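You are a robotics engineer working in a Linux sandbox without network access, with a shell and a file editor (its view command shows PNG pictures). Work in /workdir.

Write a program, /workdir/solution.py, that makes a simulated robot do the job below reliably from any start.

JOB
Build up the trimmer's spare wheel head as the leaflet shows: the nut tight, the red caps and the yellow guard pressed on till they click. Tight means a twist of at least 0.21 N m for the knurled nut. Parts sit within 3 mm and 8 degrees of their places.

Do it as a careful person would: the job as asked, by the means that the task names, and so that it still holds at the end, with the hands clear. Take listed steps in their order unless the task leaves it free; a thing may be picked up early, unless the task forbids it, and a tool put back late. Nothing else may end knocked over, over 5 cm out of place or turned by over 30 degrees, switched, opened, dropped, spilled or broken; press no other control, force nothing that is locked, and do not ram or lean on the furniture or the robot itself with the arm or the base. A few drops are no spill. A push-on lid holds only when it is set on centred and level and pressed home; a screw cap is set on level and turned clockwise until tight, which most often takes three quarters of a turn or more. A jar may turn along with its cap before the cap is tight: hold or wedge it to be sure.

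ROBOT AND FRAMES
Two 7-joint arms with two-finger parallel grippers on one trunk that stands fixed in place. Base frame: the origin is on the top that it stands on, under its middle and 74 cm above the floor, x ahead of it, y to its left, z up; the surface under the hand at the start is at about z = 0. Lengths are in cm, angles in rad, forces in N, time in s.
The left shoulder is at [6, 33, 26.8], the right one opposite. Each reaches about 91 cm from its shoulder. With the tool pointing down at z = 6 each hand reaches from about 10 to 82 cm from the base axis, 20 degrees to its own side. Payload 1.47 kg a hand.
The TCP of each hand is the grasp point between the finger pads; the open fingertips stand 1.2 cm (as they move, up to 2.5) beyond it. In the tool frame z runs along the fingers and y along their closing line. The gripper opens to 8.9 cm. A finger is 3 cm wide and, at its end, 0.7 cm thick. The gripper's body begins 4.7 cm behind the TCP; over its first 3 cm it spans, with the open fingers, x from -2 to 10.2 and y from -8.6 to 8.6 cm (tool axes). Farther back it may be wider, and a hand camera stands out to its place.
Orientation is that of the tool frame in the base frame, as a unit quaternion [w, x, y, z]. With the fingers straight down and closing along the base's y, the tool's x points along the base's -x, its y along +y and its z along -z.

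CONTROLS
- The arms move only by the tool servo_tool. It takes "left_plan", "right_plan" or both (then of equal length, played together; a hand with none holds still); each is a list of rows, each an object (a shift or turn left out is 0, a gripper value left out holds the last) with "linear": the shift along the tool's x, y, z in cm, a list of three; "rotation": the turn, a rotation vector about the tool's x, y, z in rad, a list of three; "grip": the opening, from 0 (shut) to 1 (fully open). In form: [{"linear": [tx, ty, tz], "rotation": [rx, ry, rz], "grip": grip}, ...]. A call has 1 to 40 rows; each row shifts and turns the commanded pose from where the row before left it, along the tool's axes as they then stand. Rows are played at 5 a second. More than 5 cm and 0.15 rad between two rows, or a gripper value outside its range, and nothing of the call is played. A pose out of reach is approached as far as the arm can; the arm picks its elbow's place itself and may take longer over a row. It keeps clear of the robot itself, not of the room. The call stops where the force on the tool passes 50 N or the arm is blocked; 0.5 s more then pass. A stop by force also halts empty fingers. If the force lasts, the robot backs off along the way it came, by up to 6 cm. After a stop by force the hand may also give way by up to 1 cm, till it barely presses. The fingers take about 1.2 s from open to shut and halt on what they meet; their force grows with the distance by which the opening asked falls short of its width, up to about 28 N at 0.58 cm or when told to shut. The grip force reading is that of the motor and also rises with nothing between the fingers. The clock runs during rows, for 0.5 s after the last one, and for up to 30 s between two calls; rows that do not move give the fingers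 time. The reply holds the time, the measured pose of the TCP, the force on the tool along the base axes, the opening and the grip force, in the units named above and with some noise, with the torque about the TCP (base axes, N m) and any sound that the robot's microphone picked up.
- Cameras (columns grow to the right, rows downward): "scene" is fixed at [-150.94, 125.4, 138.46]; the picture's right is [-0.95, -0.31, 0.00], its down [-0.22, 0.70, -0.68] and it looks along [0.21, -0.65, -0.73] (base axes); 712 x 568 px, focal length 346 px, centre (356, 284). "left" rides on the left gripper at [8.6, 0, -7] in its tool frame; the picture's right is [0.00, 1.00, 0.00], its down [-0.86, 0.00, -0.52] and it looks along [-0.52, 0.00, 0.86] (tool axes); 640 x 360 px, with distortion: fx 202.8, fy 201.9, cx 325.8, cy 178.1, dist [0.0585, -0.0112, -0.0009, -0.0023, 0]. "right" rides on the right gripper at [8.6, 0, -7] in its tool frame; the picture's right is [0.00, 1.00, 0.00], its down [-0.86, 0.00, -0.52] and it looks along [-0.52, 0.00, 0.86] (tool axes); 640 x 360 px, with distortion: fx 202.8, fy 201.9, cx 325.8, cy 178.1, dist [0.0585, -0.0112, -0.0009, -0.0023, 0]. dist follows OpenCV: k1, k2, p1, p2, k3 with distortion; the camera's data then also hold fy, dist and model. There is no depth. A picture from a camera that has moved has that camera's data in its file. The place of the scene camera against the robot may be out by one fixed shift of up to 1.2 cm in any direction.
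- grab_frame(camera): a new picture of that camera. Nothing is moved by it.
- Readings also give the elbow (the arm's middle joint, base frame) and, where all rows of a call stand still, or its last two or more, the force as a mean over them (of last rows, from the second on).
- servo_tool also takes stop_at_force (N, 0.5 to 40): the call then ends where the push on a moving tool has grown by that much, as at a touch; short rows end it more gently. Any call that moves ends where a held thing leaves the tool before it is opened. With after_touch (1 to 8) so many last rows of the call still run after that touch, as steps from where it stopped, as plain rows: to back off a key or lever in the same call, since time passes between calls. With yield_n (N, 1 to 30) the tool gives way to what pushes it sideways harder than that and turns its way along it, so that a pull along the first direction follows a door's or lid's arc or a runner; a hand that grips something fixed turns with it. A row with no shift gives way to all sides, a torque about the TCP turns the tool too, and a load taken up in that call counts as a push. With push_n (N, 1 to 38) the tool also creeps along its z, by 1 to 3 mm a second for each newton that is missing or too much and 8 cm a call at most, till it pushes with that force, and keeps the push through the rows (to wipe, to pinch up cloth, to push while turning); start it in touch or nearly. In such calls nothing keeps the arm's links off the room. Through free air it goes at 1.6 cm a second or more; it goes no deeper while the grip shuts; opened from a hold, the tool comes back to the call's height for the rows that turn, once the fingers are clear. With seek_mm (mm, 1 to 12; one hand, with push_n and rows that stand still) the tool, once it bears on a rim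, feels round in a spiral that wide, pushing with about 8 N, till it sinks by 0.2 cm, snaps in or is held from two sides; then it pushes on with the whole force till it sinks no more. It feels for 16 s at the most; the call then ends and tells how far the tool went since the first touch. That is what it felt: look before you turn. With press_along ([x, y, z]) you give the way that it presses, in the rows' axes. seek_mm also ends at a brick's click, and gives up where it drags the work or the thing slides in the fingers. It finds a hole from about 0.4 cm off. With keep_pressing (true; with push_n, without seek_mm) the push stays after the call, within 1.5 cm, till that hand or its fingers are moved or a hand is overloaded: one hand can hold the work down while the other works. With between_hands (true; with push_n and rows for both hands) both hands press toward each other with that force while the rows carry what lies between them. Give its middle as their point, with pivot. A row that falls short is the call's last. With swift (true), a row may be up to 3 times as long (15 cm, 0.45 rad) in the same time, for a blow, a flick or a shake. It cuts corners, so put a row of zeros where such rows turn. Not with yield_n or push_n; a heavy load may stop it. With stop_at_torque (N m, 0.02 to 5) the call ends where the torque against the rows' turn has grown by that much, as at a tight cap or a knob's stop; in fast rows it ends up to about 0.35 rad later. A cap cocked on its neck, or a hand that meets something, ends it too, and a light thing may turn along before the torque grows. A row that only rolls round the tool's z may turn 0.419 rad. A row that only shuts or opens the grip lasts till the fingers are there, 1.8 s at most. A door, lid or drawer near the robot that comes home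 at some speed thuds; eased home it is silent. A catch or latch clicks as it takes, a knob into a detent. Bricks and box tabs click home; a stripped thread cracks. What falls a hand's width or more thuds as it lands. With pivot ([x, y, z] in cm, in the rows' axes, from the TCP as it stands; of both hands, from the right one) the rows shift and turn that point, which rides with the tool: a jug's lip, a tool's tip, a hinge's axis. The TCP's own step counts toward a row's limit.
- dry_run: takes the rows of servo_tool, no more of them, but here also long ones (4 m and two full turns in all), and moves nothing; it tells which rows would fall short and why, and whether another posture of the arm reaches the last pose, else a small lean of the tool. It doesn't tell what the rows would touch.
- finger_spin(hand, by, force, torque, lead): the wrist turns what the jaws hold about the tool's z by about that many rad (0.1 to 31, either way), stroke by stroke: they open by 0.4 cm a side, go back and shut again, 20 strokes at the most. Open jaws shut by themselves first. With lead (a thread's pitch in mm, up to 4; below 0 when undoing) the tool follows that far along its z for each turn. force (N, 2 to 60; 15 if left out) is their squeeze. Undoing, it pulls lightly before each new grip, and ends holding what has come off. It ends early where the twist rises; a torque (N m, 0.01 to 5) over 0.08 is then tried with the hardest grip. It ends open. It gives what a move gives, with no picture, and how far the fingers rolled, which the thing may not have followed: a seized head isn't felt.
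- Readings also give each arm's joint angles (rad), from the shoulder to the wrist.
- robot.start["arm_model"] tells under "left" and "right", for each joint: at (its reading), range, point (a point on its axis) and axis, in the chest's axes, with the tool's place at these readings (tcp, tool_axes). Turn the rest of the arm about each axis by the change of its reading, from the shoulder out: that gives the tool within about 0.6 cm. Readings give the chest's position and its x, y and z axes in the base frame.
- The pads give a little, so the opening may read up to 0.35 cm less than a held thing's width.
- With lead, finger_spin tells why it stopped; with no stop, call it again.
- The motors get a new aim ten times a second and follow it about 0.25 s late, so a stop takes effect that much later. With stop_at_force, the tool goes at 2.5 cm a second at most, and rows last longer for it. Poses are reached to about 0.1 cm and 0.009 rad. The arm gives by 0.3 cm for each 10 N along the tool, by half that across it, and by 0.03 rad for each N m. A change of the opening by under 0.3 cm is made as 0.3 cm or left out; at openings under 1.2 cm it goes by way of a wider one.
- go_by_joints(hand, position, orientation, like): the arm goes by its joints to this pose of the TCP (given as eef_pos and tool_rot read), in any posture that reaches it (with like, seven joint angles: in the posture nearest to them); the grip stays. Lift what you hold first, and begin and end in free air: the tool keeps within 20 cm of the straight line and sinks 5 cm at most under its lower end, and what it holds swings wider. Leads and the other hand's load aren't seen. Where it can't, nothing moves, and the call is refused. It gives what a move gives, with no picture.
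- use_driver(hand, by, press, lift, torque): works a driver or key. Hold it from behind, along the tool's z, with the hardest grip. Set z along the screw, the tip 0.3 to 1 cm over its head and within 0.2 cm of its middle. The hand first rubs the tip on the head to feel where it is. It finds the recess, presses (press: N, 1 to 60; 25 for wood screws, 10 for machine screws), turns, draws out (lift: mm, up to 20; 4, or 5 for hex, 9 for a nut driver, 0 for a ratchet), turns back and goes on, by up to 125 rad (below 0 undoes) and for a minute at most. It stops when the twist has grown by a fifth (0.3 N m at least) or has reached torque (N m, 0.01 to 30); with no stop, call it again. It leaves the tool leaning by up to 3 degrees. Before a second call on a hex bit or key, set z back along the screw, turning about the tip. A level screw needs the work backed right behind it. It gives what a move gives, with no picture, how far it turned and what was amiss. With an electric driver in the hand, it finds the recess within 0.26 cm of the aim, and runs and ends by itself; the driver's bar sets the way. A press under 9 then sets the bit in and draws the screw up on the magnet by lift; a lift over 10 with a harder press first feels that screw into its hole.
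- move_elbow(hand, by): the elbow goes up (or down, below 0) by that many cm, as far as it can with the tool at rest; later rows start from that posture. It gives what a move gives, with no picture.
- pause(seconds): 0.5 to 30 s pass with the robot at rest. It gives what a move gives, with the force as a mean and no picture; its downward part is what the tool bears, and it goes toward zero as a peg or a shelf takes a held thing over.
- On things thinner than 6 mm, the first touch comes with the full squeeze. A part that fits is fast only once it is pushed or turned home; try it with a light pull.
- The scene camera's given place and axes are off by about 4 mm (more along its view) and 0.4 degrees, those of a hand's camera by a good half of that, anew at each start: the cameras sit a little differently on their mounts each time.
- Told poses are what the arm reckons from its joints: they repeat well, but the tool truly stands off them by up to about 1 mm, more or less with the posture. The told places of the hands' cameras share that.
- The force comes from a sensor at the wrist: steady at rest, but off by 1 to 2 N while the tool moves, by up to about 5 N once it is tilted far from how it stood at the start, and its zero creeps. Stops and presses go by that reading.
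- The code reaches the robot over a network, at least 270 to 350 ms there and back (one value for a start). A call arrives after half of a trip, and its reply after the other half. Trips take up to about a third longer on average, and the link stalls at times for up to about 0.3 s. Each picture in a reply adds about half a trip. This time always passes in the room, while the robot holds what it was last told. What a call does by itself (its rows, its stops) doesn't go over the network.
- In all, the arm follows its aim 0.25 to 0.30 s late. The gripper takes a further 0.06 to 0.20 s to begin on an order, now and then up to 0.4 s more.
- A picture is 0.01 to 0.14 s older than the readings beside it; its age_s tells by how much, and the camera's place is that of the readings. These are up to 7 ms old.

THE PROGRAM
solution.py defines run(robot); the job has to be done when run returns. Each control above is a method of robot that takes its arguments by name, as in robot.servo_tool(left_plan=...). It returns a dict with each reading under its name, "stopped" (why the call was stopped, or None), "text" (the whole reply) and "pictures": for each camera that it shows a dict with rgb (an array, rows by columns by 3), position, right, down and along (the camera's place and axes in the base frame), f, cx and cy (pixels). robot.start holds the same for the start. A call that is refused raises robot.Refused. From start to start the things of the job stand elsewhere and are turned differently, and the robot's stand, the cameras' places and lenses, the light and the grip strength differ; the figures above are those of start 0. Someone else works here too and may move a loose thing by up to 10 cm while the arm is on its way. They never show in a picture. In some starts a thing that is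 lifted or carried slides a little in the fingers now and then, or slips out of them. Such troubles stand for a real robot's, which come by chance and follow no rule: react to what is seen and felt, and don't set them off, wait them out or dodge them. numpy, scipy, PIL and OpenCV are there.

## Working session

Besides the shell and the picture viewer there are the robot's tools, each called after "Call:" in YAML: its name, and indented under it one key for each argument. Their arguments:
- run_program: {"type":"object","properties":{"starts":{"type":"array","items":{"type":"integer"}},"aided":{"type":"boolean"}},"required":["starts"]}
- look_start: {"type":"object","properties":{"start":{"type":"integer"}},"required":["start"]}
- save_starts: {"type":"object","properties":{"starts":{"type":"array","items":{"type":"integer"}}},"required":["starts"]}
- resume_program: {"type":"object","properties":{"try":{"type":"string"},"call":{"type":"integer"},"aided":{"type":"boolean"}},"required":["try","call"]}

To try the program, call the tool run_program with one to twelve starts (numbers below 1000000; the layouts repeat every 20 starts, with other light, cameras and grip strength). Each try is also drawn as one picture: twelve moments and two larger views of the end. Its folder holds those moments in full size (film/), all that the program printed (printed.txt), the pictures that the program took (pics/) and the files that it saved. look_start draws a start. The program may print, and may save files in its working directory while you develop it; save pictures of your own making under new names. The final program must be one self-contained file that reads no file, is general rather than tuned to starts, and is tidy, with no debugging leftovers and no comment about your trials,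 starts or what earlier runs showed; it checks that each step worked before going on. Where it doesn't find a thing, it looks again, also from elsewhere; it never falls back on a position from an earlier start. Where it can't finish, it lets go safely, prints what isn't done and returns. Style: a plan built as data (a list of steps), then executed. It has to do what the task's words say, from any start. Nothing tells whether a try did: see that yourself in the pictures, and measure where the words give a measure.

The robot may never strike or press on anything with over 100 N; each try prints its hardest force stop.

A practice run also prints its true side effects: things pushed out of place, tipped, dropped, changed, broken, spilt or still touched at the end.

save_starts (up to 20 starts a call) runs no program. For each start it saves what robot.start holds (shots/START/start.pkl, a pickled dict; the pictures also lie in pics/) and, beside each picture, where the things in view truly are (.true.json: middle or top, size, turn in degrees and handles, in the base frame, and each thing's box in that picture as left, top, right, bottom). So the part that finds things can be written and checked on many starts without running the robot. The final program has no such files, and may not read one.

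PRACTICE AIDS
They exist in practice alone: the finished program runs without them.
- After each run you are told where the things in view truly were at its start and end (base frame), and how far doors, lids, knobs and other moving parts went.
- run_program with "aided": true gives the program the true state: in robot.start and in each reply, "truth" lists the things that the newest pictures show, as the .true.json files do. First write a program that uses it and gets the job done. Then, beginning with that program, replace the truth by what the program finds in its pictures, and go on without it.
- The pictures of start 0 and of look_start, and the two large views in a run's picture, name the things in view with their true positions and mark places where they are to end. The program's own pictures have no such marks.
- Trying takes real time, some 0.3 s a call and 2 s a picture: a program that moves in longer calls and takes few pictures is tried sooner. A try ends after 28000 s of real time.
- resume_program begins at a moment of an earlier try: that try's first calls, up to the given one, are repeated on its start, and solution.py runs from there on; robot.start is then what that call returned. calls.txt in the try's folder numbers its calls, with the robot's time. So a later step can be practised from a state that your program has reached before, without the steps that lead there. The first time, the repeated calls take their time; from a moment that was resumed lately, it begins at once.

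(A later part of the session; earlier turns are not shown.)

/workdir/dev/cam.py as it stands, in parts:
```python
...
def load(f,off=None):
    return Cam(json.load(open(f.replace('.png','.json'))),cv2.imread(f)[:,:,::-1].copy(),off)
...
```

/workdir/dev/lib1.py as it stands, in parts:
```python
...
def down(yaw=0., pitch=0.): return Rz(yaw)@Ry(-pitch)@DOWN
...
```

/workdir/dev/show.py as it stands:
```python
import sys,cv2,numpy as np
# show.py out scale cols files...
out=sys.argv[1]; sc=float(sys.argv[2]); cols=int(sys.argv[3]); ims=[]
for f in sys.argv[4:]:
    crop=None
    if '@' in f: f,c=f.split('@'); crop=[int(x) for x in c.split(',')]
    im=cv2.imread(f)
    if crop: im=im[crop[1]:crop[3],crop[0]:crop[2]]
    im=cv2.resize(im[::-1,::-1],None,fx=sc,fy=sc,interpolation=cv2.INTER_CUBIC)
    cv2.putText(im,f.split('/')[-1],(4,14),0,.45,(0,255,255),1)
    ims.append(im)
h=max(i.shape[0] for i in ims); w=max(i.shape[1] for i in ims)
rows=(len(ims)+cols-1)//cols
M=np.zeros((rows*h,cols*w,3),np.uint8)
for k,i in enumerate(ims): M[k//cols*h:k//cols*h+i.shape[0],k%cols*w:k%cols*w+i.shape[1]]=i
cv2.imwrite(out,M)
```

```bash
cd /workdir; cat runs/006_start0/printed.txt | cut -c1-600; ls runs/006_start0/pics/*.png | wc -l
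```

```text
===== flanged bush {'name': 'flanged bush', 'centre': [16.1, 21.7, 1.0], 'size': [1.9, 1.9, 2.0], 'yaw': -46.0, 'tilt': 0, 'foot_top_z': [0.0, 2.0]}
FAR            t=10.5 p=[16.2  21.63  8.22] dr=[0.  0.3 0. ] F=[0.0, 0.1, 0.2] M=[0.0, -0.01, 0.0] gap=2.87 gf=0.1 ['left hand out of reach, approached as far as the arm can: row 3 (row 3: joint 2, 4 at its end (1 is at the shoulder); short by 3.0 cm and 0.0 rad)']
FAR            t=11.8 p=[16.25 21.54  7.85] dr=[0.5 0.3 0.2] F=[0.0, 0.0, 0.1] M=[0.0, -0.01, 0.0] gap=2.87 gf=0.0 ['left hand out of reach, approached as far as the arm can: row 2 (row 2: joint 2, 4 at its end (1 is at the shoulder); short by 0.5 cm and 0.0 rad)']
down           t=11.8 p=[16.25 21.54  7.85] dr=[0.5 0.3 0.2] F=[0.0, 0.0, 0.1] M=[0.0, -0.01, 0.0] gap=2.87 gf=0.0 ['left hand out of reach, approached as far as the arm can: row 2 (row 2: joint 2, 4 at its end (1 is at the shoulder); short by 0.5 cm and 0.0 rad)']
shut           t=13.2 p=[16.26 21.54  7.85] dr=[0.5 0.3 0.2] F=[0.0, 0.1, 0.1] M=[-0.01, 0.0, 0.0] gap=0.0 gf=23.0 
lifted         t=14.6 p=[16.13 21.63 13.95] dr=[0.5 0.2 0.1] F=[-0.4, 0.2, 0.4] M=[-0.05, -0.03, 0.01] gap=0.0 gf=23.6 
{'name': 'flanged bush', 'centre': [36.6, -26.3, 1.9], 'size': [1.9, 1.9, 2.0], 'yaw': -84.0, 'tilt': 0, 'foot_top_z': [0.9, 2.9]}
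above          t=18.9 p=[33.05  8.46 15.61] dr=[0.5 0.5 0.2] F=[-0.1, -0.1, -0.1] M=[0.03, -0.02, -0.01] gap=0.0 gf=22.5 
in             t=28.3 p=[33.03  8.42 11.62] dr=[0.5 0.5 0.2] F=[0.0, 0.1, 0.0] M=[-0.01, -0.02, 0.01] gap=0.0 gf=23.0 
bottom z 3.7699999999999996
open           t=30.0 p=[33.03  8.42 11.62] dr=[0.5 0.5 0.2] F=[-0.3, -0.1, 0.0] M=[0.01, -0.06, 0.01] gap=1.88 gf=0.1 
{'name': 'flanged bush', 'centre': [36.6, -26.3, 1.9], 'size': [1.9, 1.9, 2.0], 'yaw': -84.0, 'tilt': 0, 'foot_top_z': [0.9, 2.9]}
===== flanged bush {'name': 'flanged bush', 'centre': [36.6, -26.3, 1.9], 'size': [1.9, 1.9, 2.0], 'yaw': -84.0, 'tilt': 0, 'foot_top_z': [0.9, 2.9]}
down           t=38.5 p=[ 36.57 -26.35   4.07] dr=[-0.1  0.1  0. ] F=[0.1, 0.0, 0.2] M=[-0.01, 0.01, 0.0] gap=2.87 gf=0.0 
shut           t=40.2 p=[ 36.69 -26.3    4.11] dr=[-0.1  0.1  0. ] F=[0.1, -0.1, 0.2] M=[0.0, 0.0, 0.0] gap=1.33 gf=28.1 
lifted         t=41.7 p=[ 36.59 -26.36  14.  ] dr=[-0.1  0.   0. ] F=[0.0, 0.3, 0.2] M=[-0.05, 0.0, -0.01] gap=1.33 gf=27.4 
{'name': 'flanged bush', 'centre': [33.0, 5.0, 9.1], 'size': [1.9, 1.9, 2.0], 'yaw': -84.0, 'tilt': 0, 'foot_top_z': [8.1, 10.1]}
above          t=46.8 p=[33.03  5.02 11.28] dr=[-0.2  0.   0. ] F=[0.0, -0.1, -0.1] M=[0.0, 0.0, 0.01] gap=1.33 gf=28.2 
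in             t=55.9 p=[33.06  5.01  7.76] dr=[-0.2  0.   0. ] F=[0.0, 0.0, 0.4] M=[-0.01, 0.02, 0.0] gap=1.33 gf=27.7 ["stopped in row 38 (right hand): the force on the tool changed by as much as was asked; the commanded pose now lies on the row's line, as far along as the tool got"]
bottom z 4.549999999999999
open           t=57.1 p=[33.06  5.01  7.76] dr=[-0.2  0.   0. ] F=[0.1, 0.2, 0.1] M=[-0.02, 0.03, 0.0] gap=1.91 gf=0.0 
{'name': 'flanged bush', 'centre': [33.0, 5.0, 5.6], 'size': [1.9, 1.9, 2.0], 'yaw': -84.0, 'tilt': 0, 'foot_top_z': [4.6, 6.6]}
===== dust shield {'name': 'dust shield', 'centre': [35.9, 30.3, 2.6], 'size': [8.0, 4.5, 2.0], 'yaw': 82.0, 'tilt': 0, 'foot_top_z': [1.6, 3.6]}
down           t=71.9 p=[33.78 30.59  4.87] dr=[ 0.3  0.3 -0. ] F=[-0.3, 0.1, 0.0] M=[-0.02, -0.05, 0.01] gap=1.88 gf=0.1 
shut           t=73.6 p=[33.77 30.6   4.87] dr=[ 0.3  0.3 -0. ] F=[-0.2, -0.2, -0.1] M=[-0.01, -0.05, 0.01] gap=0.29 gf=25.2 
lifted         t=75.2 p=[33.78 30.56 14.02] dr=[ 0.4  0.5 -0. ] F=[0.2, 0.1, -1.1] M=[-0.01, 0.02, 0.0] gap=0.29 gf=25.5 
{'name': 'dust shield', 'centre': [34.0, 6.7, 8.8], 'size': [8.0, 4.5, 2.0], 'yaw': -90.0, 'tilt': 1, 'foot_top_z': [7.8, 9.9]}
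above          t=81.5 p=[36.09  6.75 11.08] dr=[0.2 0.3 0.2] F=[0.0, -0.2, -1.1] M=[0.03, -0.03, 0.01] gap=0.29 gf=25.0 
in             t=86.3 p=[36.06  6.7   9.76] dr=[0.2 0.5 0.2] F=[0.3, 0.2, 0.3] M=[-0.01, 0.04, 0.0] gap=0.29 gf=25.1 ["stopped in row 17 (left hand): the force on the tool changed by as much as was asked; the commanded pose now lies on the row's line, as far along as the tool got"]
bottom z 6.49
seek           t=91.5 p=[35.93  6.65  8.18] dr=[-0.2  0.8 -0.6] F=[-0.8, 0.6, 1.7] M=[-0.05, 0.06, -0.02] gap=0.32 gf=25.3 ['the left tool went since the first touch: [-0.16, -0.03, -1.5]', 'stopped in row 3 (left hand): it sank and bears again, or is held from two sides; the commanded pose is now the measured one']
bottom z 4.91
open           t=93.1 p=[35.94  6.65  8.17] dr=[-0.2  0.8 -0.6] F=[0.0, -0.1, -0.2] M=[0.01, -0.03, 0.01] gap=0.81 gf=0.0 
{'name': 'dust shield', 'centre': [33.9, 6.7, 5.9], 'size': [8.0, 4.5, 2.0], 'yaw': -91.0, 'tilt': 5, 'foot_top_z': [4.6, 7.3]}
FAR            t=99.1 p=[33.43 34.94 15.99] dr=[-0.1  0.3 -0.3] F=[-0.2, -0.1, -0.6] M=[0.02, -0.04, 0.0] gap=0.81 gf=0.1 
===== spare feed wheel {'name': 'spare feed wheel', 'centre': [36.1, -20.2, 1.5], 'size': [3.9, 3.9, 1.2], 'yaw': -166.0, 'tilt': 0, 'foot_top_z': [0.9, 2.1]}
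down           t=105.6 p=[ 36.03 -20.22   3.79] dr=[-0.1  0.1 -0. ] F=[0.1, 0.1, 0.2] M=[-0.01, 0.01, -0.01] gap=5.51 gf=0.0 
shut           t=107.9 p=[ 36.03 -20.23   3.8 ] dr=[-0.1  0.1 -0. ] F=[0.3, 0.0, 0.5] M=[-0.02, 0.03, 0.0] gap=3.8 gf=27.0 
lifted         t=109.4 p=[ 35.96 -20.27  13.92] dr=[-0.1  0.1 -0.1] F=[0.2, 0.2, -1.3] M=[-0.03, 0.02, -0.01] gap=3.8 gf=27.4 
{'name': 'spare feed wheel', 'centre': [33.0, 8.5, 8.5], 'size': [3.9, 3.9, 1.2], 'yaw': -166.0, 'tilt': 0, 'foot_top_z': [7.9, 9.1]}
above          t=114.6 p=[32.93  8.44 10.78] dr=[-0.2 -0.  -0.1] F=[0.2, 0.2, -1.0] M=[-0.03, 0.01, -0.01] gap=3.8 gf=27.4 
in             t=121.9 p=[32.9   8.45  8.28] dr=[-0.2 -0.  -0.1] F=[-0.3, -0.3, 0.6] M=[0.0, -0.05, -0.01] gap=3.8 gf=27.6 ["stopped in row 29 (right hand): the force on the tool changed by as much as was asked; the commanded pose now lies on the row's line, as far along as the tool got"]
bottom z 5.379999999999999
seek           t=139.3 p=[33.19  8.25  8.25] dr=[ 0.2 -0.4 -2.1] F=[-2.2, -2.1, 10.6] M=[-0.15, -0.16, -0.06] gap=3.8 gf=27.6 ['the right tool went since the first touch: [0.27, -0.26, 0.0]']
bottom z 5.35
open           t=141.7 p=[33.14  8.25  8.24] dr=[ 0.1 -0.4 -2.1] F=[-1.9, 0.5, -0.3] M=[-0.04, 0.05, -0.01] gap=4.44 gf=0.0 
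FAR            t=142.9 p=[33.17  8.03 13.39] dr=[-0.   0.2 -2.3] F=[-0.1, 0.1, 0.0] M=[-0.02, -0.02, -0.02] gap=4.47 gf=0.1 
{'name': 'spare feed wheel', 'centre': [33.2, 8.4, 5.7], 'size': [3.9, 3.9, 1.2], 'yaw': -168.0, 'tilt': 5, 'foot_top_z': [4.9, 6.5]}
FAR            t=146.8 p=[ 31.93 -20.88  16.1 ] dr=[-0.1 -0.1 -1.8] F=[0.1, 0.5, -0.3] M=[-0.05, 0.02, -0.01] gap=4.47 gf=0.0 
===== spare pinch wheel {'name': 'spare pinch wheel', 'centre': [36.2, -15.0, 1.5], 'size': [2.7, 2.7, 1.2], 'yaw': -94.0, 'tilt': 0, 'foot_top_z': [0.9, 2.1]}
FAR            t=148.9 p=[ 36.47 -15.28  13.97] dr=[-0.1  0.  -1.8] F=[0.1, 0.1, 0.0] M=[-0.01, 0.01, -0.01] gap=4.47 gf=0.2 
down           t=152.1 p=[ 36.17 -15.01   3.93] dr=[-0.1  0.  -1.8] F=[0.1, -0.1, 0.1] M=[0.02, 0.01, -0.01] gap=4.47 gf=0.1 
shut           t=154.6 p=[ 36.22 -14.87   3.96] dr=[-0.1  0.  -1.8] F=[0.1, -0.4, -0.1] M=[0.02, -0.01, -0.01] gap=2.73 gf=28.3 
lifted         t=156.0 p=[ 36.14 -14.89  14.01] dr=[-0.1 -0.1 -1.8] F=[0.3, 0.2, -0.3] M=[-0.03, 0.03, -0.01] gap=2.73 gf=27.9 
FAR            t=159.5 p=[33.66  5.24 14.01] dr=[ 0.  -0.2 -1.9] F=[0.2, 0.0, -0.4] M=[0.0, 0.02, 0.0] gap=2.73 gf=28.1 
{'name': 'spare pinch wheel', 'centre': [33.1, 5.0, 8.6], 'size': [2.7, 2.7, 1.2], 'yaw': 176.0, 'tilt': 0, 'foot_top_z': [7.9, 9.2]}
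above          t=160.6 p=[33.01  4.99 11.02] dr=[-0.2 -0.2 -1.8] F=[0.4, 0.2, -0.1] M=[-0.01, 0.06, 0.0] gap=2.73 gf=27.9 
in             t=165.8 p=[32.97  4.98  9.41] dr=[ 0.  -0.2 -1.8] F=[0.0, 0.1, -0.6] M=[-0.02, 0.0, -0.01] gap=2.73 gf=27.3 ["stopped in row 19 (right hand): the force on the tool changed by as much as was asked; the commanded pose now lies on the row's line, as far along as the tool got"]
bottom z 6.35
seek           t=174.5 p=[32.91  4.85  8.29] dr=[ 1.4 -0.2 -1.9] F=[-0.2, 0.1, 1.4] M=[-0.03, -0.02, -0.01] gap=2.73 gf=28.4 ['the right tool went since the first touch: [-0.08, -0.15, -0.02]', 'stopped in row 3 (right hand): it sank and bears again, or is held from two sides; the commanded pose is now the measured one']
bottom z 5.229999999999999
open           t=175.7 p=[32.82  4.84  8.23] dr=[ 1.3  0.  -1.8] F=[-2.4, 0.4, -1.0] M=[0.01, 0.07, -0.02] gap=3.28 gf=0.1 
{'name': 'spare pinch wheel', 'centre': [33.0, 5.0, 6.0], 'size': [2.7, 2.7, 1.2], 'yaw': 175.0, 'tilt': 5, 'foot_top_z': [5.3, 6.7]}
FAR            t=180.9 p=[ 32.09 -21.19  15.42] dr=[ 1.8 -0.3 -1.9] F=[0.1, 0.1, 0.1] M=[-0.03, 0.0, -0.01] gap=3.31 gf=0.1 
===== spindle cap {'name': 'spindle cap', 'centre': [28.5, 38.7, 1.7], 'size': [1.7, 1.7, 1.6], 'yaw': 148.0, 'tilt': 0, 'foot_top_z': [0.9, 2.5]}
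down           t=186.0 p=[28.43 38.73  3.87] dr=[-0.1  0.3 -0.3] F=[0.2, 0.1, -0.4] M=[-0.02, 0.0, 0.01] gap=3.28 gf=0.2 
shut           t=187.7 p=[28.44 38.74  3.88] dr=[-0.1  0.3 -0.3] F=[0.2, 0.2, -0.4] M=[-0.03, 0.01, 0.0] gap=1.68 gf=27.9 
lifted         t=190.0 p=[28.46 38.78 13.96] dr=[-0.1  0.3 -0.3] F=[0.0, 0.2, -0.5] M=[-0.03, -0.02, 0.01] gap=1.68 gf=27.7 
{'name': 'spindle cap', 'centre': [32.8, 8.6, 8.8], 'size': [1.7, 1.7, 1.6], 'yaw': 148.0, 'tilt': 0, 'foot_top_z': [8.0, 9.6]}
above          t=193.7 p=[32.74  8.58 10.92] dr=[-0.1  0.5 -0.3] F=[0.0, 0.1, -0.2] M=[-0.02, -0.01, 0.01] gap=1.68 gf=28.3 
in             t=197.2 p=[32.84  8.46 10.23] dr=[-0.2  0.1 -0.3] F=[1.0, 0.2, 0.2] M=[-0.07, -0.02, 0.01] gap=1.68 gf=28.0 ["stopped in row 11 (left hand): the force on the tool changed by as much as was asked; the commanded pose now lies on the row's line, as far along as the tool got"]
bottom z 7.25
seek           t=205.5 p=[32.88  8.54  9.7 ] dr=[-1.4  0.1 -0.8] F=[0.2, -0.2, 0.0] M=[-0.06, -0.02, 0.0] gap=1.68 gf=27.8 ['the left tool went since the first touch: [0.03, 0.07, 0.02]', 'stopped in row 3 (left hand): it sank and bears again, or is held from two sides; the commanded pose is now the measured one']
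bottom z 6.719999999999999
push 10        t=207.4 p=[32.92  8.5   9.68] dr=[-1.4  0.  -0.8] F=[-1.1, 0.8, 8.9] M=[0.06, 0.07, 0.0] gap=1.68 gf=27.7 
bottom z 6.699999999999999
push 20        t=209.3 p=[32.94  8.47  9.66] dr=[-1.4  0.  -0.8] F=[-4.1, 5.2, 21.1] M=[0.13, 0.1, 0.0] gap=1.68 gf=27.7 
bottom z 6.68
push 30        t=211.2 p=[33.06  8.47  8.87] dr=[-1.4 -0.1 -0.7] F=[-2.4, 6.8, 22.7] M=[0.04, 0.07, 0.0] gap=1.68 gf=27.7 
bottom z 5.889999999999999
open           t=213.9 p=[33.07  8.48  8.9 ] dr=[-1.4 -0.1 -0.7] F=[0.3, 0.0, -0.2] M=[0.0, 0.03, 0.01] gap=2.29 gf=0.0 
FAR            t=215.4 p=[32.92  8.67 13.09] dr=[-1.5 -0.2 -0.7] F=[0.1, 0.0, 0.1] M=[-0.01, 0.01, -0.01] gap=2.29 gf=0.0 
{'name': 'spindle cap', 'centre': [33.0, 8.4, 7.5], 'size': [1.7, 1.7, 1.6], 'yaw': 147.0, 'tilt': 0, 'foot_top_z': [6.7, 8.3]}
FAR            t=218.3 p=[33.32 35.04 15.41] dr=[-1.3 -0.1 -0.8] F=[0.1, 0.0, -0.4] M=[-0.01, -0.02, 0.0] gap=2.29 gf=0.0 
===== spindle cap {'name': 'spindle cap', 'centre': [27.5, -15.3, 1.7], 'size': [1.7, 1.7, 1.6], 'yaw': -151.0, 'tilt': 0, 'foot_top_z': [0.9, 2.5]}
FAR            t=219.6 p=[ 27.68 -15.    14.11] dr=[ 1.4 -0.5 -2.1] F=[0.1, 0.0, 0.0] M=[-0.01, 0.0, 0.01] gap=3.31 gf=0.1 
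down           t=223.1 p=[ 27.56 -15.05   3.93] dr=[ 1.6 -0.3 -2.1] F=[0.0, 0.1, 0.1] M=[-0.01, 0.0, 0.0] gap=3.31 gf=0.0 
shut           t=224.7 p=[ 27.59 -15.05   3.94] dr=[ 1.6 -0.3 -2.1] F=[0.0, 0.1, 0.1] M=[0.0, -0.01, 0.0] gap=1.71 gf=28.3 
lifted         t=226.2 p=[ 27.54 -15.34  14.02] dr=[ 1.6 -0.3 -2.1] F=[0.1, 0.0, -0.1] M=[-0.01, 0.0, -0.01] gap=1.71 gf=28.0 
FAR            t=229.1 p=[33.8   4.64 14.65] dr=[ 1.6 -0.3 -2.1] F=[0.0, -0.2, -0.1] M=[0.03, -0.01, -0.01] gap=1.71 gf=27.7 
{'name': 'spindle cap', 'centre': [32.9, 5.2, 8.9], 'size': [1.7, 1.7, 1.6], 'yaw': -151.0, 'tilt': 0, 'foot_top_z': [8.1, 9.7]}
above          t=230.2 p=[33.03  5.15 11.07] dr=[ 1.6 -0.5 -2.1] F=[-0.2, -0.2, -0.2] M=[0.01, -0.04, -0.01] gap=1.71 gf=28.0 
in             t=233.4 p=[33.08  5.15 10.39] dr=[ 1.6 -0.3 -2.1] F=[0.0, -0.1, 0.8] M=[-0.01, -0.02, 0.0] gap=1.71 gf=28.4 ["stopped in row 9 (right hand): the force on the tool changed by as much as was asked; the commanded pose now lies on the row's line, as far along as the tool got"]
bottom z 7.3500000000000005
seek           t=238.1 p=[33.08  4.92  9.71] dr=[ 1.8 -0.3 -2.1] F=[0.0, -0.1, 1.4] M=[-0.04, 0.01, 0.0] gap=1.71 gf=27.4 ['the right tool went since the first touch: [-0.06, -0.31, -0.68]', 'stopped in row 3 (right hand): it sank and bears again, or is held from two sides; the commanded pose is now the measured one']
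bottom z 6.670000000000001
push 10        t=240.1 p=[33.12  4.94  9.69] dr=[ 1.8 -0.2 -2.1] F=[-2.8, -4.2, 10.9] M=[-0.14, 0.13, 0.01] gap=1.71 gf=28.4 
bottom z 6.6499999999999995
push 20        t=241.9 p=[33.12  4.95  9.68] dr=[ 1.8 -0.2 -2.1] F=[-5.8, -8.0, 19.2] M=[-0.25, 0.19, 0.02] gap=1.71 gf=27.9 
bottom z 6.64
push 30        t=243.8 p=[33.27  4.9   9.01] dr=[ 1.7 -0.3 -2.2] F=[-5.5, -11.0, 25.2] M=[-0.38, 0.18, 0.03] gap=1.68 gf=27.9 ['heard: snap']
bottom z 5.97
open           t=246.5 p=[33.26  4.9   8.99] dr=[ 1.5 -0.3 -2.2] F=[-0.4, 0.2, 2.1] M=[-0.05, 0.0, -0.01] gap=2.32 gf=0.0 
FAR            t=247.8 p=[33.04  4.86 12.67] dr=[ 1.6 -0.3 -2.2] F=[0.0, 0.1, 0.1] M=[-0.02, -0.01, 0.0] gap=2.32 gf=0.0 
{'name': 'spindle cap', 'centre': [33.0, 5.0, 7.4], 'size': [1.7, 1.7, 1.6], 'yaw': -151.0, 'tilt': 0, 'foot_top_z': [6.6, 8.2]}
FAR            t=251.5 p=[ 32.07 -20.98  15.3 ] dr=[ 1.8 -0.5 -2.1] F=[0.0, 0.3, 0.1] M=[-0.05, 0.01, 0.0] gap=2.32 gf=0.2 
===== edge guide {'name': 'edge guide', 'centre': [28.5, 29.9, 1.7], 'size': [2.6, 5.1, 1.6], 'yaw': 104.0, 'tilt': 0, 'foot_top_z': [0.9, 2.5]}
down           t=261.4 p=[28.77 29.72  3.92] dr=[-1.3 -0.2 -0.8] F=[-0.1, 0.2, -0.4] M=[-0.03, -0.03, 0.01] gap=4.21 gf=0.0 
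shut           t=263.1 p=[28.77 29.72  3.92] dr=[-1.3 -0.2 -0.8] F=[0.3, 0.1, -0.2] M=[-0.02, -0.02, 0.01] gap=2.61 gf=28.3 
lifted         t=264.6 p=[28.7  29.87 14.12] dr=[-1.1 -0.1 -0.8] F=[0.0, -0.1, -0.9] M=[0.01, -0.04, 0.01] gap=2.61 gf=27.8 
FAR            t=270.7 p=[27.77  6.38 14.61] dr=[-1.1  0.  -0.8] F=[0.0, 0.2, -1.1] M=[-0.02, -0.02, 0.01] gap=2.61 gf=27.7 
{'name': 'edge guide', 'centre': [28.3, 6.4, 8.7], 'size': [2.6, 5.1, 1.6], 'yaw': -91.0, 'tilt': 2, 'foot_top_z': [7.9, 9.6]}
above          t=271.7 p=[28.05  6.45 10.91] dr=[-1.1  0.  -0.7] F=[0.1, 0.2, -0.8] M=[-0.02, -0.02, 0.01] gap=2.61 gf=28.7 
in             t=274.8 p=[28.12  6.42 10.31] dr=[-1.1  0.  -0.7] F=[-0.2, 0.1, -1.1] M=[0.01, -0.04, 0.0] gap=2.61 gf=28.5 ["stopped in row 9 (left hand): the force on the tool changed by as much as was asked; the commanded pose now lies on the row's line, as far along as the tool got"]
bottom z 7.290000000000001
seek           t=279.0 p=[28.13  6.49  7.61] dr=[-0.8  0.   0.5] F=[0.4, 0.2, 0.2] M=[0.01, -0.01, 0.0] gap=2.61 gf=28.1 ['the left tool went since the first touch: [-0.04, 0.09, -1.11]', 'stopped in row 3 (left hand): it sank and bears again, or is held from two sides; the commanded pose is now the measured one']
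bottom z 4.59
open           t=280.3 p=[28.13  6.49  7.61] dr=[-0.8  0.   0.5] F=[0.2, 0.0, -0.1] M=[-0.01, 0.01, 0.01] gap=3.16 gf=0.1 
{'name': 'edge guide', 'centre': [28.3, 6.5, 5.4], 'size': [2.6, 5.1, 1.6], 'yaw': -90.0, 'tilt': 0, 'foot_top_z': [4.6, 6.2]}
FAR            t=284.6 p=[32.8  35.2  15.54] dr=[-1.  -0.1  0.5] F=[-0.3, 0.2, -0.3] M=[-0.01, -0.06, 0.0] gap=3.16 gf=0.0 
===== knurled nut {'name': 'knurled nut', 'centre': [29.9, -20.0, 1.7], 'size': [2.8, 2.8, 1.6], 'yaw': -94.0, 'tilt': 0, 'foot_top_z': [0.9, 2.5]}
FAR            t=287.9 p=[ 30.   -19.68   5.84] dr=[ 1.7 -0.3 -2.1] F=[-0.1, 0.1, 0.5] M=[-0.02, -0.02, -0.01] gap=4.41 gf=0.1 
down           t=289.8 p=[ 29.85 -19.88   3.79] dr=[ 1.7 -0.5 -2.2] F=[-0.1, 0.1, 0.3] M=[-0.03, -0.02, -0.01] gap=4.41 gf=0.0 
shut           t=292.1 p=[ 29.86 -19.88   3.79] dr=[ 1.8 -0.6 -2.1] F=[0.2, 0.4, 0.1] M=[-0.04, -0.04, 0.0] gap=2.81 gf=28.0 
FAR            t=293.9 p=[ 29.74 -20.3   13.96] dr=[ 1.8 -0.5 -2.2] F=[-0.2, 0.1, -0.4] M=[-0.02, -0.05, -0.01] gap=2.81 gf=28.3 
lifted         t=293.9 p=[ 29.74 -20.3   13.96] dr=[ 1.8 -0.5 -2.2] F=[-0.2, 0.1, -0.4] M=[-0.02, -0.05, -0.01] gap=2.81 gf=28.3 
FAR            t=296.3 p=[28.1   6.67 14.75] dr=[ 1.8 -0.5 -2.1] F=[-0.2, 0.0, -0.2] M=[-0.02, -0.04, 0.0] gap=2.81 gf=27.6 
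{'name': 'knurled nut', 'centre': [27.2, 6.6, 8.8], 'size': [2.8, 2.8, 1.6], 'yaw': -95.0, 'tilt': 1, 'foot_top_z': [8.0, 9.6]}
above          t=297.7 p=[27.27  6.46 10.83] dr=[ 1.7 -0.6 -2.1] F=[-0.1, 0.1, -0.2] M=[-0.02, -0.03, 0.0] gap=2.81 gf=28.3 
in             t=301.1 p=[27.3   6.49 10.18] dr=[ 1.7 -0.6 -2.2] F=[-0.2, -0.3, 0.4] M=[-0.01, -0.03, 0.0] gap=2.81 gf=28.1 ["stopped in row 10 (right hand): the force on the tool changed by as much as was asked; the commanded pose now lies on the row's line, as far along as the tool got"]
bottom z 7.289999999999999
{'name': 'knurled nut', 'centre': [27.2, 6.6, 8.1], 'size': [2.8, 2.8, 1.6], 'yaw': -95.0, 'tilt': 1, 'foot_top_z': [7.3, 9.0]}
spin           t=366.9 p=[27.09  6.31  9.82] dr=[ -0.3  -3.  112.2] F=[-0.2, 0.1, 0.3] M=[-0.01, -0.04, 0.0] gap=4.29 gf=0.1 ['fingers rolled: 20.001', 'strokes: 7']
{'name': 'knurled nut', 'centre': [27.2, 6.4, 7.4], 'size': [2.8, 2.8, 1.6], 'yaw': -166.0, 'tilt': 0, 'foot_top_z': [6.6, 8.2]}
spin           t=430.2 p=[27.06  6.29  9.52] dr=[ 0.  -3.3 91.8] F=[-0.3, 0.4, 0.5] M=[-0.06, -0.06, 0.0] gap=4.15 gf=0.1 ['fingers rolled: 16.057', 'strokes: 6']
{'name': 'knurled nut', 'centre': [27.2, 6.4, 7.1], 'size': [2.8, 2.8, 1.6], 'yaw': -13.0, 'tilt': 0, 'foot_top_z': [6.3, 7.9]}
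spin           t=476.3 p=[27.09  6.32  9.33] dr=[  2.7   0.8 -92.8] F=[-0.4, 0.3, 0.3] M=[-0.06, -0.06, 0.0] gap=4.15 gf=0.0 ['fingers rolled: 6.318', 'strokes: 5', 'stopped: the twist at the wrist rose to the torque asked for']
{'name': 'knurled nut', 'centre': [27.2, 6.4, 7.0], 'size': [2.8, 2.8, 1.6], 'yaw': -17.0, 'tilt': 0, 'foot_top_z': [6.2, 7.8]}
spin           t=489.4 p=[27.11  6.34  9.3 ] dr=[  2.4   1.2 -94.7] F=[-0.2, 0.4, 0.4] M=[-0.08, -0.05, 0.01] gap=4.15 gf=0.0 ['fingers rolled: 0.0', 'strokes: 2', 'stopped: the twist at the wrist rose to the torque asked for']
{'name': 'knurled nut', 'centre': [27.2, 6.4, 7.0], 'size': [2.8, 2.8, 1.6], 'yaw': -18.0, 'tilt': 0, 'foot_top_z': [6.2, 7.8]}
spin           t=513.7 p=[27.02  6.28  9.27] dr=[   2.4    2.4 -157.7] F=[-0.3, 0.5, 0.2] M=[-0.08, -0.06, -0.02] gap=4.15 gf=0.2 ['fingers rolled: 1.03', 'strokes: 4', 'stopped: the twist at the wrist rose to the torque asked for']
{'name': 'knurled nut', 'centre': [27.2, 6.4, 7.0], 'size': [2.8, 2.8, 1.6], 'yaw': -19.0, 'tilt': 0, 'foot_top_z': [6.2, 7.8]}
open           t=515.4 p=[27.02  6.28  9.26] dr=[0. 0. 0.] F=[-0.4, 0.6, 0.0] M=[-0.09, -0.07, -0.01] gap=3.36 gf=0.0 
Traceback (most recent call last):
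  File "solution.py", line 83, in run
    a.move([*a.p[:2],14]); print(near(a.grab()['truth'],name,P))
    ~~~~~~^^^^^^^^^^^^^^^
  File "solution.py", line 30, in move
    s.servo(rows,**k); s.p,s.R,s.yaw,s.pitch=P,R,yaw,pitch
    ~~~~~~~^^^^^^^^^^
  File "solution.py", line 19, in servo
    s.last=s.r.servo_tool(**{s.h+'_plan':rows[i:i+40]},**k)
           ~~~~~~~~~~~~~~^^^^^^^^^^^^^^^^^^^^^^^^^^^^^^^^^^
Refused: row 1 steps farther than a row can; nothing moved
28
```

```bash
cd /workdir; P=runs/006_start0/pics; F=($(ls $P/*.png | grep -v 000_)); A=(); for i in 4 5 6 7 8 9 10 11 12 13 14 15 16 17 18 19; do A+=(${F[$i]}@225,120,425,300); done; python3 dev/show.py /tmp/a.png 2.1 4 ${A[@]};  P=runs/005_start0/pics; python3 dev/show.py /tmp/b.png 1.3 2 $P/056_left.png $P/060_left.png $P/065_left.png $P/072_left.png $P/113_right.png $P/120_right.png
```

```text
(no output)
```

View /tmp/a.png

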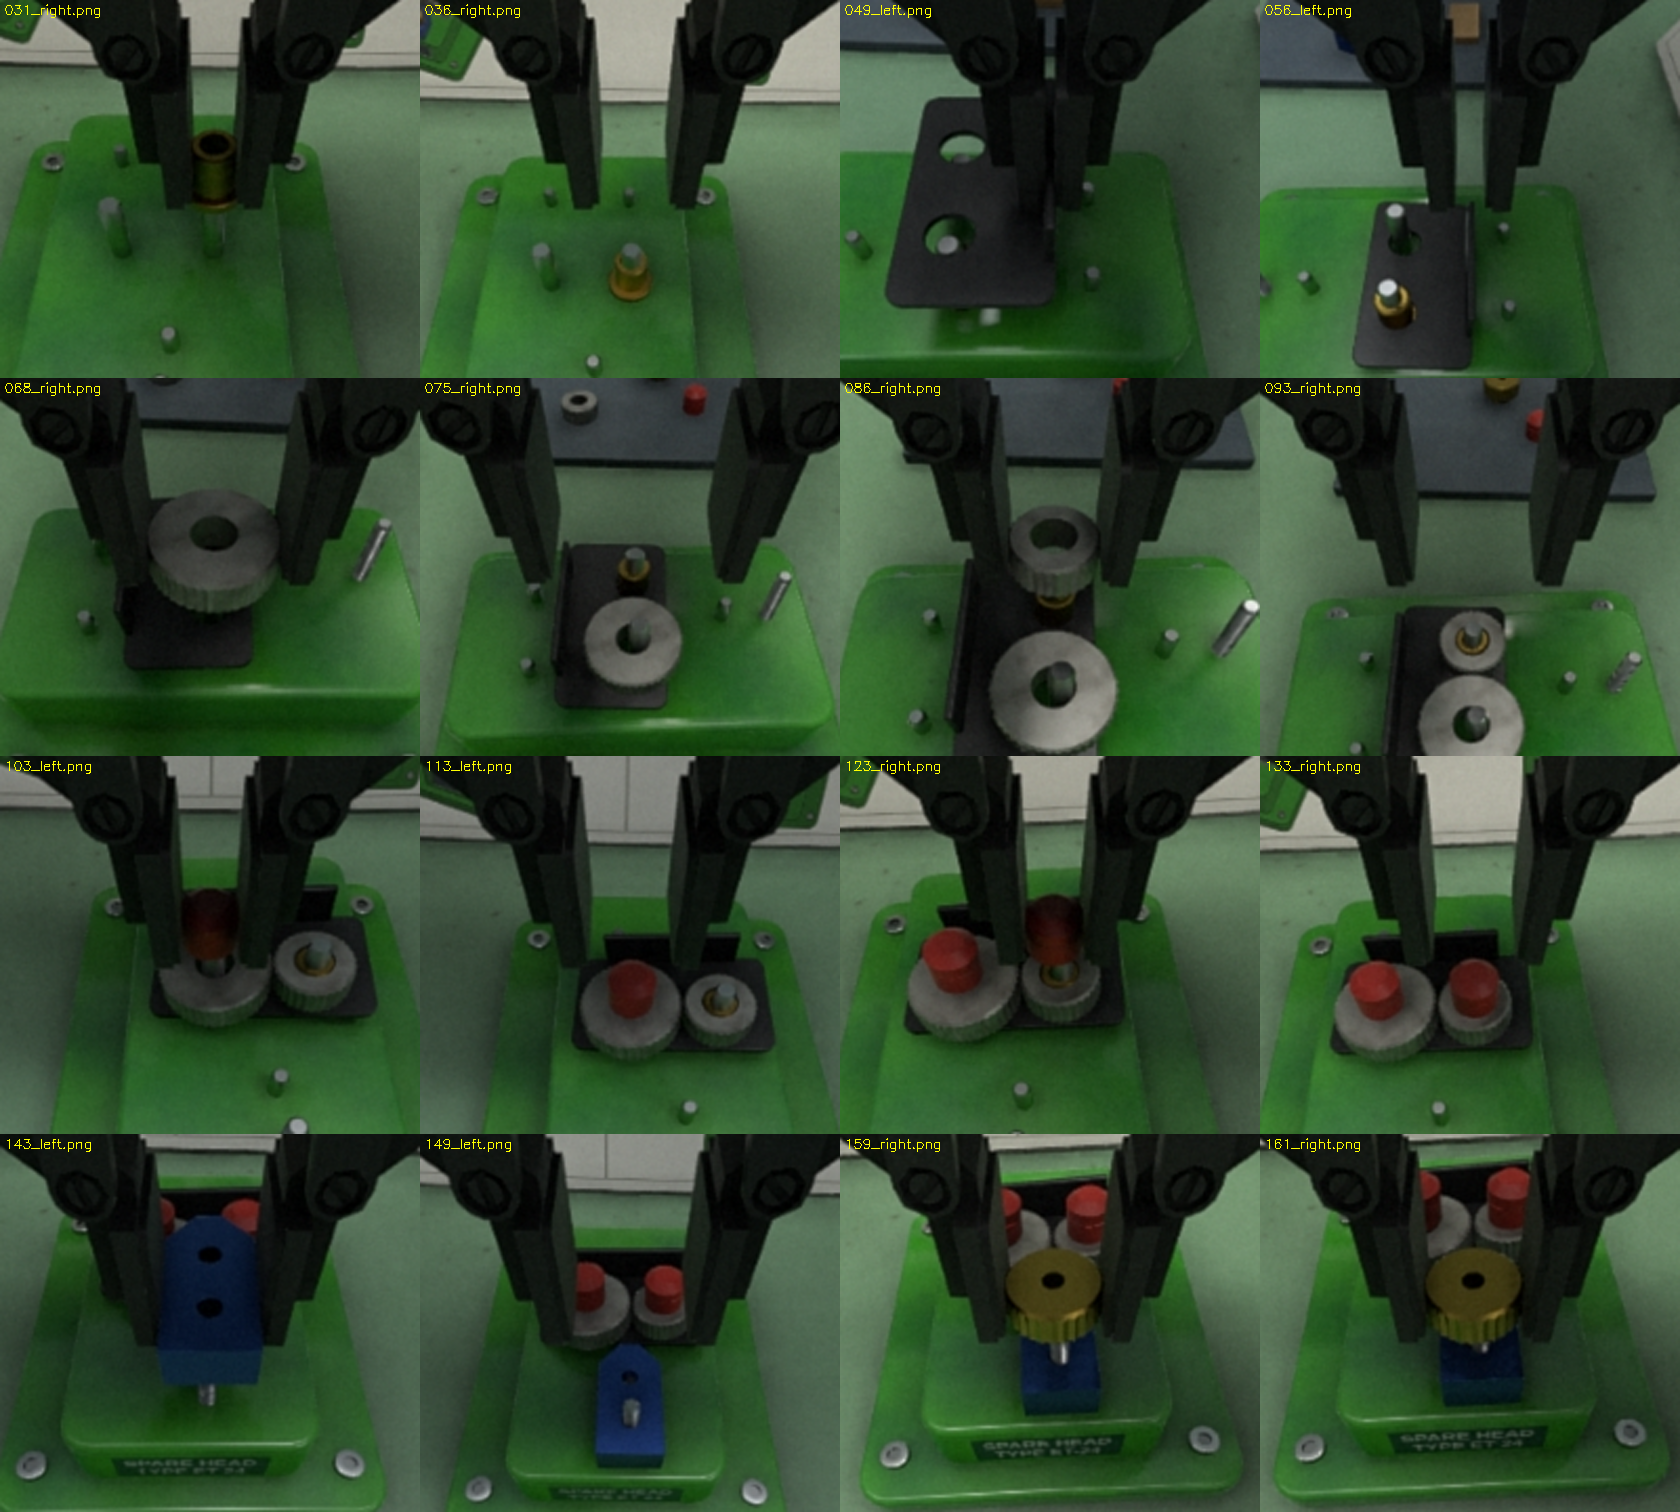

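View /tmp/b.png

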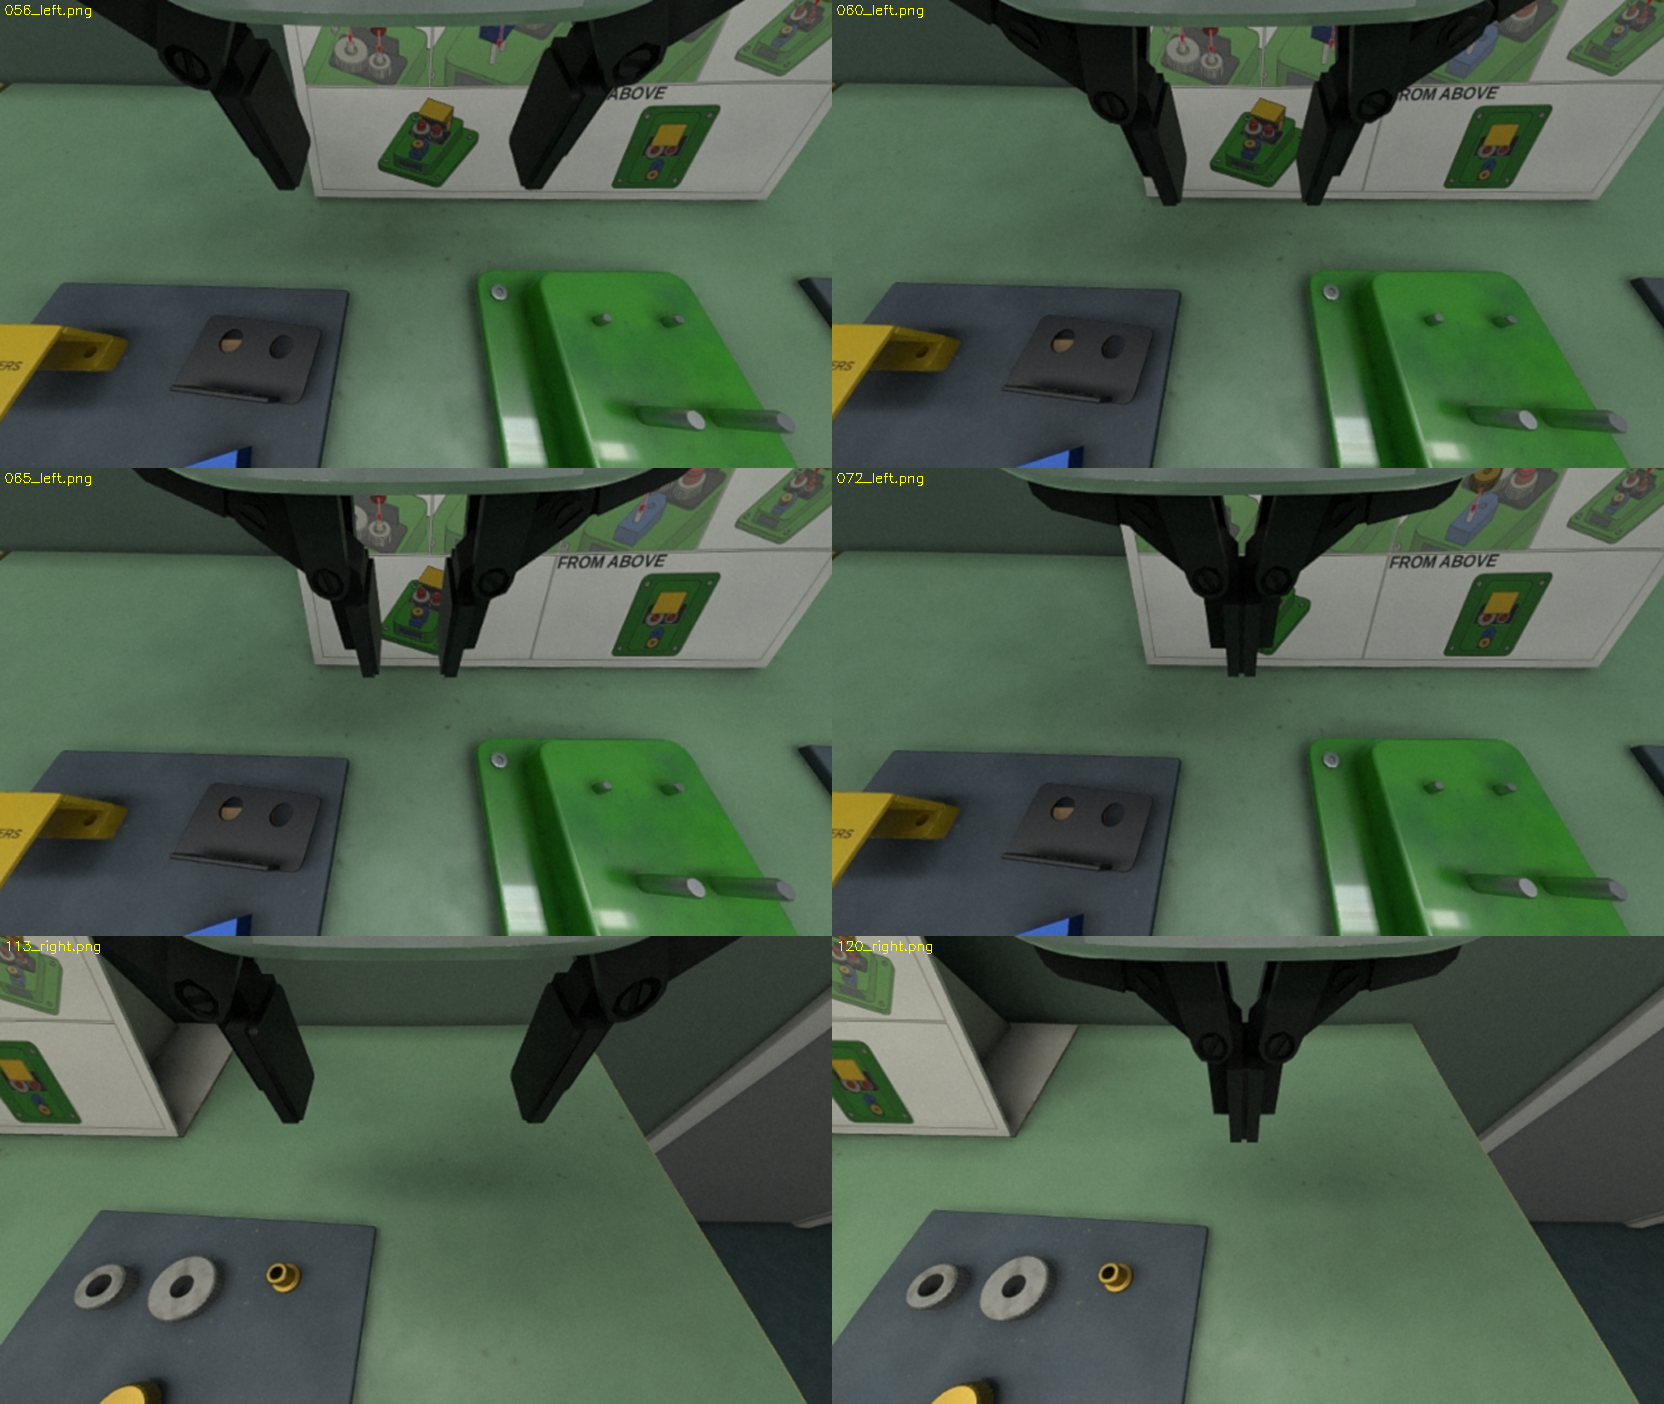

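```bash
cd /workdir; cat > dev/kin.py <<'EOF'
import numpy as np, pickle
from scipy.spatial.transform import Rotation as Rot
from scipy.optimize import least_squares
import sys; sys.path.insert(0,'dev')
from lib1 import down
S=pickle.load(open('shots/0/start.pkl','rb'))
def rod(a,t):
    K=np.array([[0,-a[2],a[1]],[a[2],0,-a[0]],[-a[1],a[0],0]]); return np.eye(3)+np.sin(t)*K+(1-np.cos(t))*K@K
class Kin:
    def __init__(s,h):
        m=S['arm_model'][h]; s.q0=np.array(m['at']); s.lim=np.array(m['range']); s.P=np.array(m['point'])+[0,0,26.8]; s.A=np.array(m['axis']); s.A/=np.linalg.norm(s.A,axis=1)[:,None]
        s.t=np.array(m['tcp'])+[0,0,26.8]; s.R=np.array(m['tool_axes']).T
    def fk(s,q):
        R=np.eye(3); t=np.zeros(3); P=[];A=[]
        for i in range(7):
            P.append(R@s.P[i]+t); A.append(R@s.A[i]); r=rod(s.A[i],q[i]-s.q0[i]); t=t+R@(s.P[i]-r@s.P[i]); R=R@r
        return R@s.t+t,R@s.R,np.array(P),np.array(A)
    def ik(s,p,R,q,w=0.0):
        def f(q):
            a,b,_,_=s.fk(q); return np.r_[a-p,30*Rot.from_matrix(b@R.T).as_rotvec()]
        def J(q):
            a,b,P,A=s.fk(q); return np.r_[np.cross(A,a-P).T,30*A.T]
        r=least_squares(f,np.clip(q,s.lim[:,0]+.06,s.lim[:,1]-.06),J,bounds=(s.lim[:,0]+.05,s.lim[:,1]-.05),max_nfev=60)
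        return r.x,np.linalg.norm(r.fun)
if __name__=='__main__':
    K=Kin('left'); rng=np.random.default_rng(0)
    for r in (10,13,15,17,19,21,24):
        for pitch in (0,-10,-20):
            sols=[]
            for i in range(30):
                q,e=K.ik(np.array([6+r,33,3.3]),down(90,0) if pitch==0 else Rot.from_rotvec([0,-np.radians(pitch),0]).as_matrix()@down(90,0),rng.uniform(K.lim[:,0],K.lim[:,1]))
                if e<.05: sols.append(np.r_[q,K.fk(q)[2][3]])
            sols.sort(key=lambda x:-x[-1])
            print(r,pitch,len(sols),*[np.round(x,1).tolist() for x in sols[:1]+sols[len(sols)//3:len(sols)//3+1]])
EOF
python3 dev/kin.py
```

```text
10 0 4 [0.3, -0.3, -0.2, 3.0, 3.0, -0.4, 1.8, 3.1, 35.4, 56.3] [-2.7, 0.3, 2.8, 3.0, 2.9, -0.4, 2.0, 3.1, 36.4, 56.2]
10 -10 4 [-1.6, 0.4, 1.9, 2.9, 2.6, -0.6, 2.4, 10.4, 42.7, 54.6] [-1.4, 1.5, 1.7, 3.1, 1.9, -1.4, -3.0, 17.0, 60.4, 30.5]
10 -20 16 [0.6, 0.2, -0.6, 2.7, -3.0, -0.6, 1.4, 15.4, 30.6, 54.9] [-2.3, 1.5, 1.7, 3.1, -1.2, 1.8, -0.7, -9.3, 58.4, 28.7]
13 0 7 [-0.5, -0.2, 0.4, 2.9, -2.9, -0.4, 1.3, 6.2, 30.7, 56.5] [0.8, -0.2, -0.6, 2.9, 2.8, -0.4, 2.1, 6.3, 36.9, 56.3]
13 -10 6 [1.3, 0.1, -1.3, 2.8, -3.0, -0.5, 1.4, 12.0, 30.9, 55.9] [-1.7, -0.3, 1.5, 2.8, -2.7, -0.6, 1.0, 12.3, 26.4, 55.1]
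13 -20 13 [-0.4, 0.2, 0.5, 2.6, 3.0, -0.7, 1.8, 17.2, 35.4, 54.3] [-0.5, -0.6, 0.6, 3.1, 0.4, 0.9, -1.9, -3.5, 25.0, 53.8]
15 0 8 [-2.6, 0.1, 2.7, 2.9, 3.0, -0.4, 1.8, 8.1, 34.5, 56.5] [-2.5, 0.1, 2.6, 2.9, 3.0, -0.4, 1.8, 8.1, 34.8, 56.4]
15 -10 13 [-1.0, 0.2, 1.1, 2.7, 2.9, -0.5, 1.9, 13.5, 36.4, 55.4] [-2.3, 1.2, 1.8, 3.1, -1.2, 1.4, -0.8, -8.7, 56.2, 38.2]
15 -20 15 [2.6, 0.5, -2.5, 3.0, 0.4, 0.9, -1.9, -0.6, 25.2, 54.8] [2.3, 0.6, -2.1, 3.0, 0.7, 1.0, -2.1, -1.0, 18.6, 51.9]
17 0 5 [0.9, -0.1, -0.8, 2.8, 3.0, -0.4, 1.8, 9.9, 34.4, 56.3] [1.0, -0.1, -1.0, 2.8, 3.0, -0.4, 1.8, 9.9, 34.9, 56.2]
17 -10 14 [0.8, 0.2, -0.9, 2.6, -2.9, -0.6, 1.3, 14.9, 29.7, 55.0] [-2.5, 0.7, 2.2, 3.1, -0.7, 0.8, -1.1, -4.3, 45.2, 51.9]
17 -20 16 [0.6, -0.4, -0.7, 3.0, -0.4, 0.9, -1.3, 2.0, 40.1, 55.4] [2.2, 0.6, -2.0, 3.0, 0.6, 1.0, -2.1, 1.6, 18.9, 52.7]
19 0 16 [-1.5, 0.1, 1.6, 2.7, 2.9, -0.4, 1.9, 11.5, 35.6, 55.9] [1.4, 0.5, -1.8, 2.8, -2.2, -0.6, 0.4, 12.9, 20.3, 52.8]
19 -10 18 [-0.0, -0.4, 0.1, 3.1, 0.0, 0.7, -1.6, -0.9, 32.3, 55.8] [-2.5, 0.5, 2.3, 3.0, -0.6, 0.7, -1.2, -1.1, 42.8, 54.0]
19 -20 12 [-0.4, -0.3, 0.5, 2.9, 0.2, 0.8, -1.7, 4.3, 29.5, 56.3] [-0.3, 0.4, 0.3, 2.4, 3.0, -0.7, 1.7, 20.6, 35.6, 52.6]
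21 0 17 [-1.0, 0.1, 1.1, 2.7, 2.9, -0.4, 1.9, 13.1, 35.4, 55.6] [-1.3, 0.8, 1.7, 2.8, 2.0, -0.9, 2.9, 15.8, 51.3, 48.1]
21 -10 14 [-0.0, -0.3, 0.0, 3.0, 0.0, 0.6, -1.6, 1.7, 32.8, 56.3] [-2.6, 0.4, 2.5, 3.0, -0.4, 0.7, -1.3, 1.6, 39.1, 55.6]
21 -20 18 [-0.0, -0.2, 0.0, 2.9, 0.0, 0.8, -1.6, 6.4, 32.9, 56.6] [-0.4, 0.4, 0.5, 2.4, 2.9, -0.8, 1.9, 21.7, 37.3, 51.7]
24 0 20 [0.0, -0.3, -0.1, 3.1, -0.0, 0.4, -1.5, 1.5, 33.5, 56.2] [0.5, 0.2, -0.6, 2.5, -3.0, -0.5, 1.3, 15.3, 31.1, 55.0]
24 -10 19 [0.3, -0.2, -0.3, 2.9, -0.1, 0.6, -1.5, 5.1, 35.0, 56.5] [-2.1, 0.4, 1.9, 2.9, -0.7, 0.7, -1.1, 4.7, 44.9, 54.1]
24 -20 17 [1.3, -0.2, -1.3, 2.7, -0.3, 0.8, -1.3, 9.1, 40.2, 55.5] [0.3, 0.5, -0.3, 2.2, -3.0, -0.8, 1.4, 23.3, 30.1, 50.8]
```

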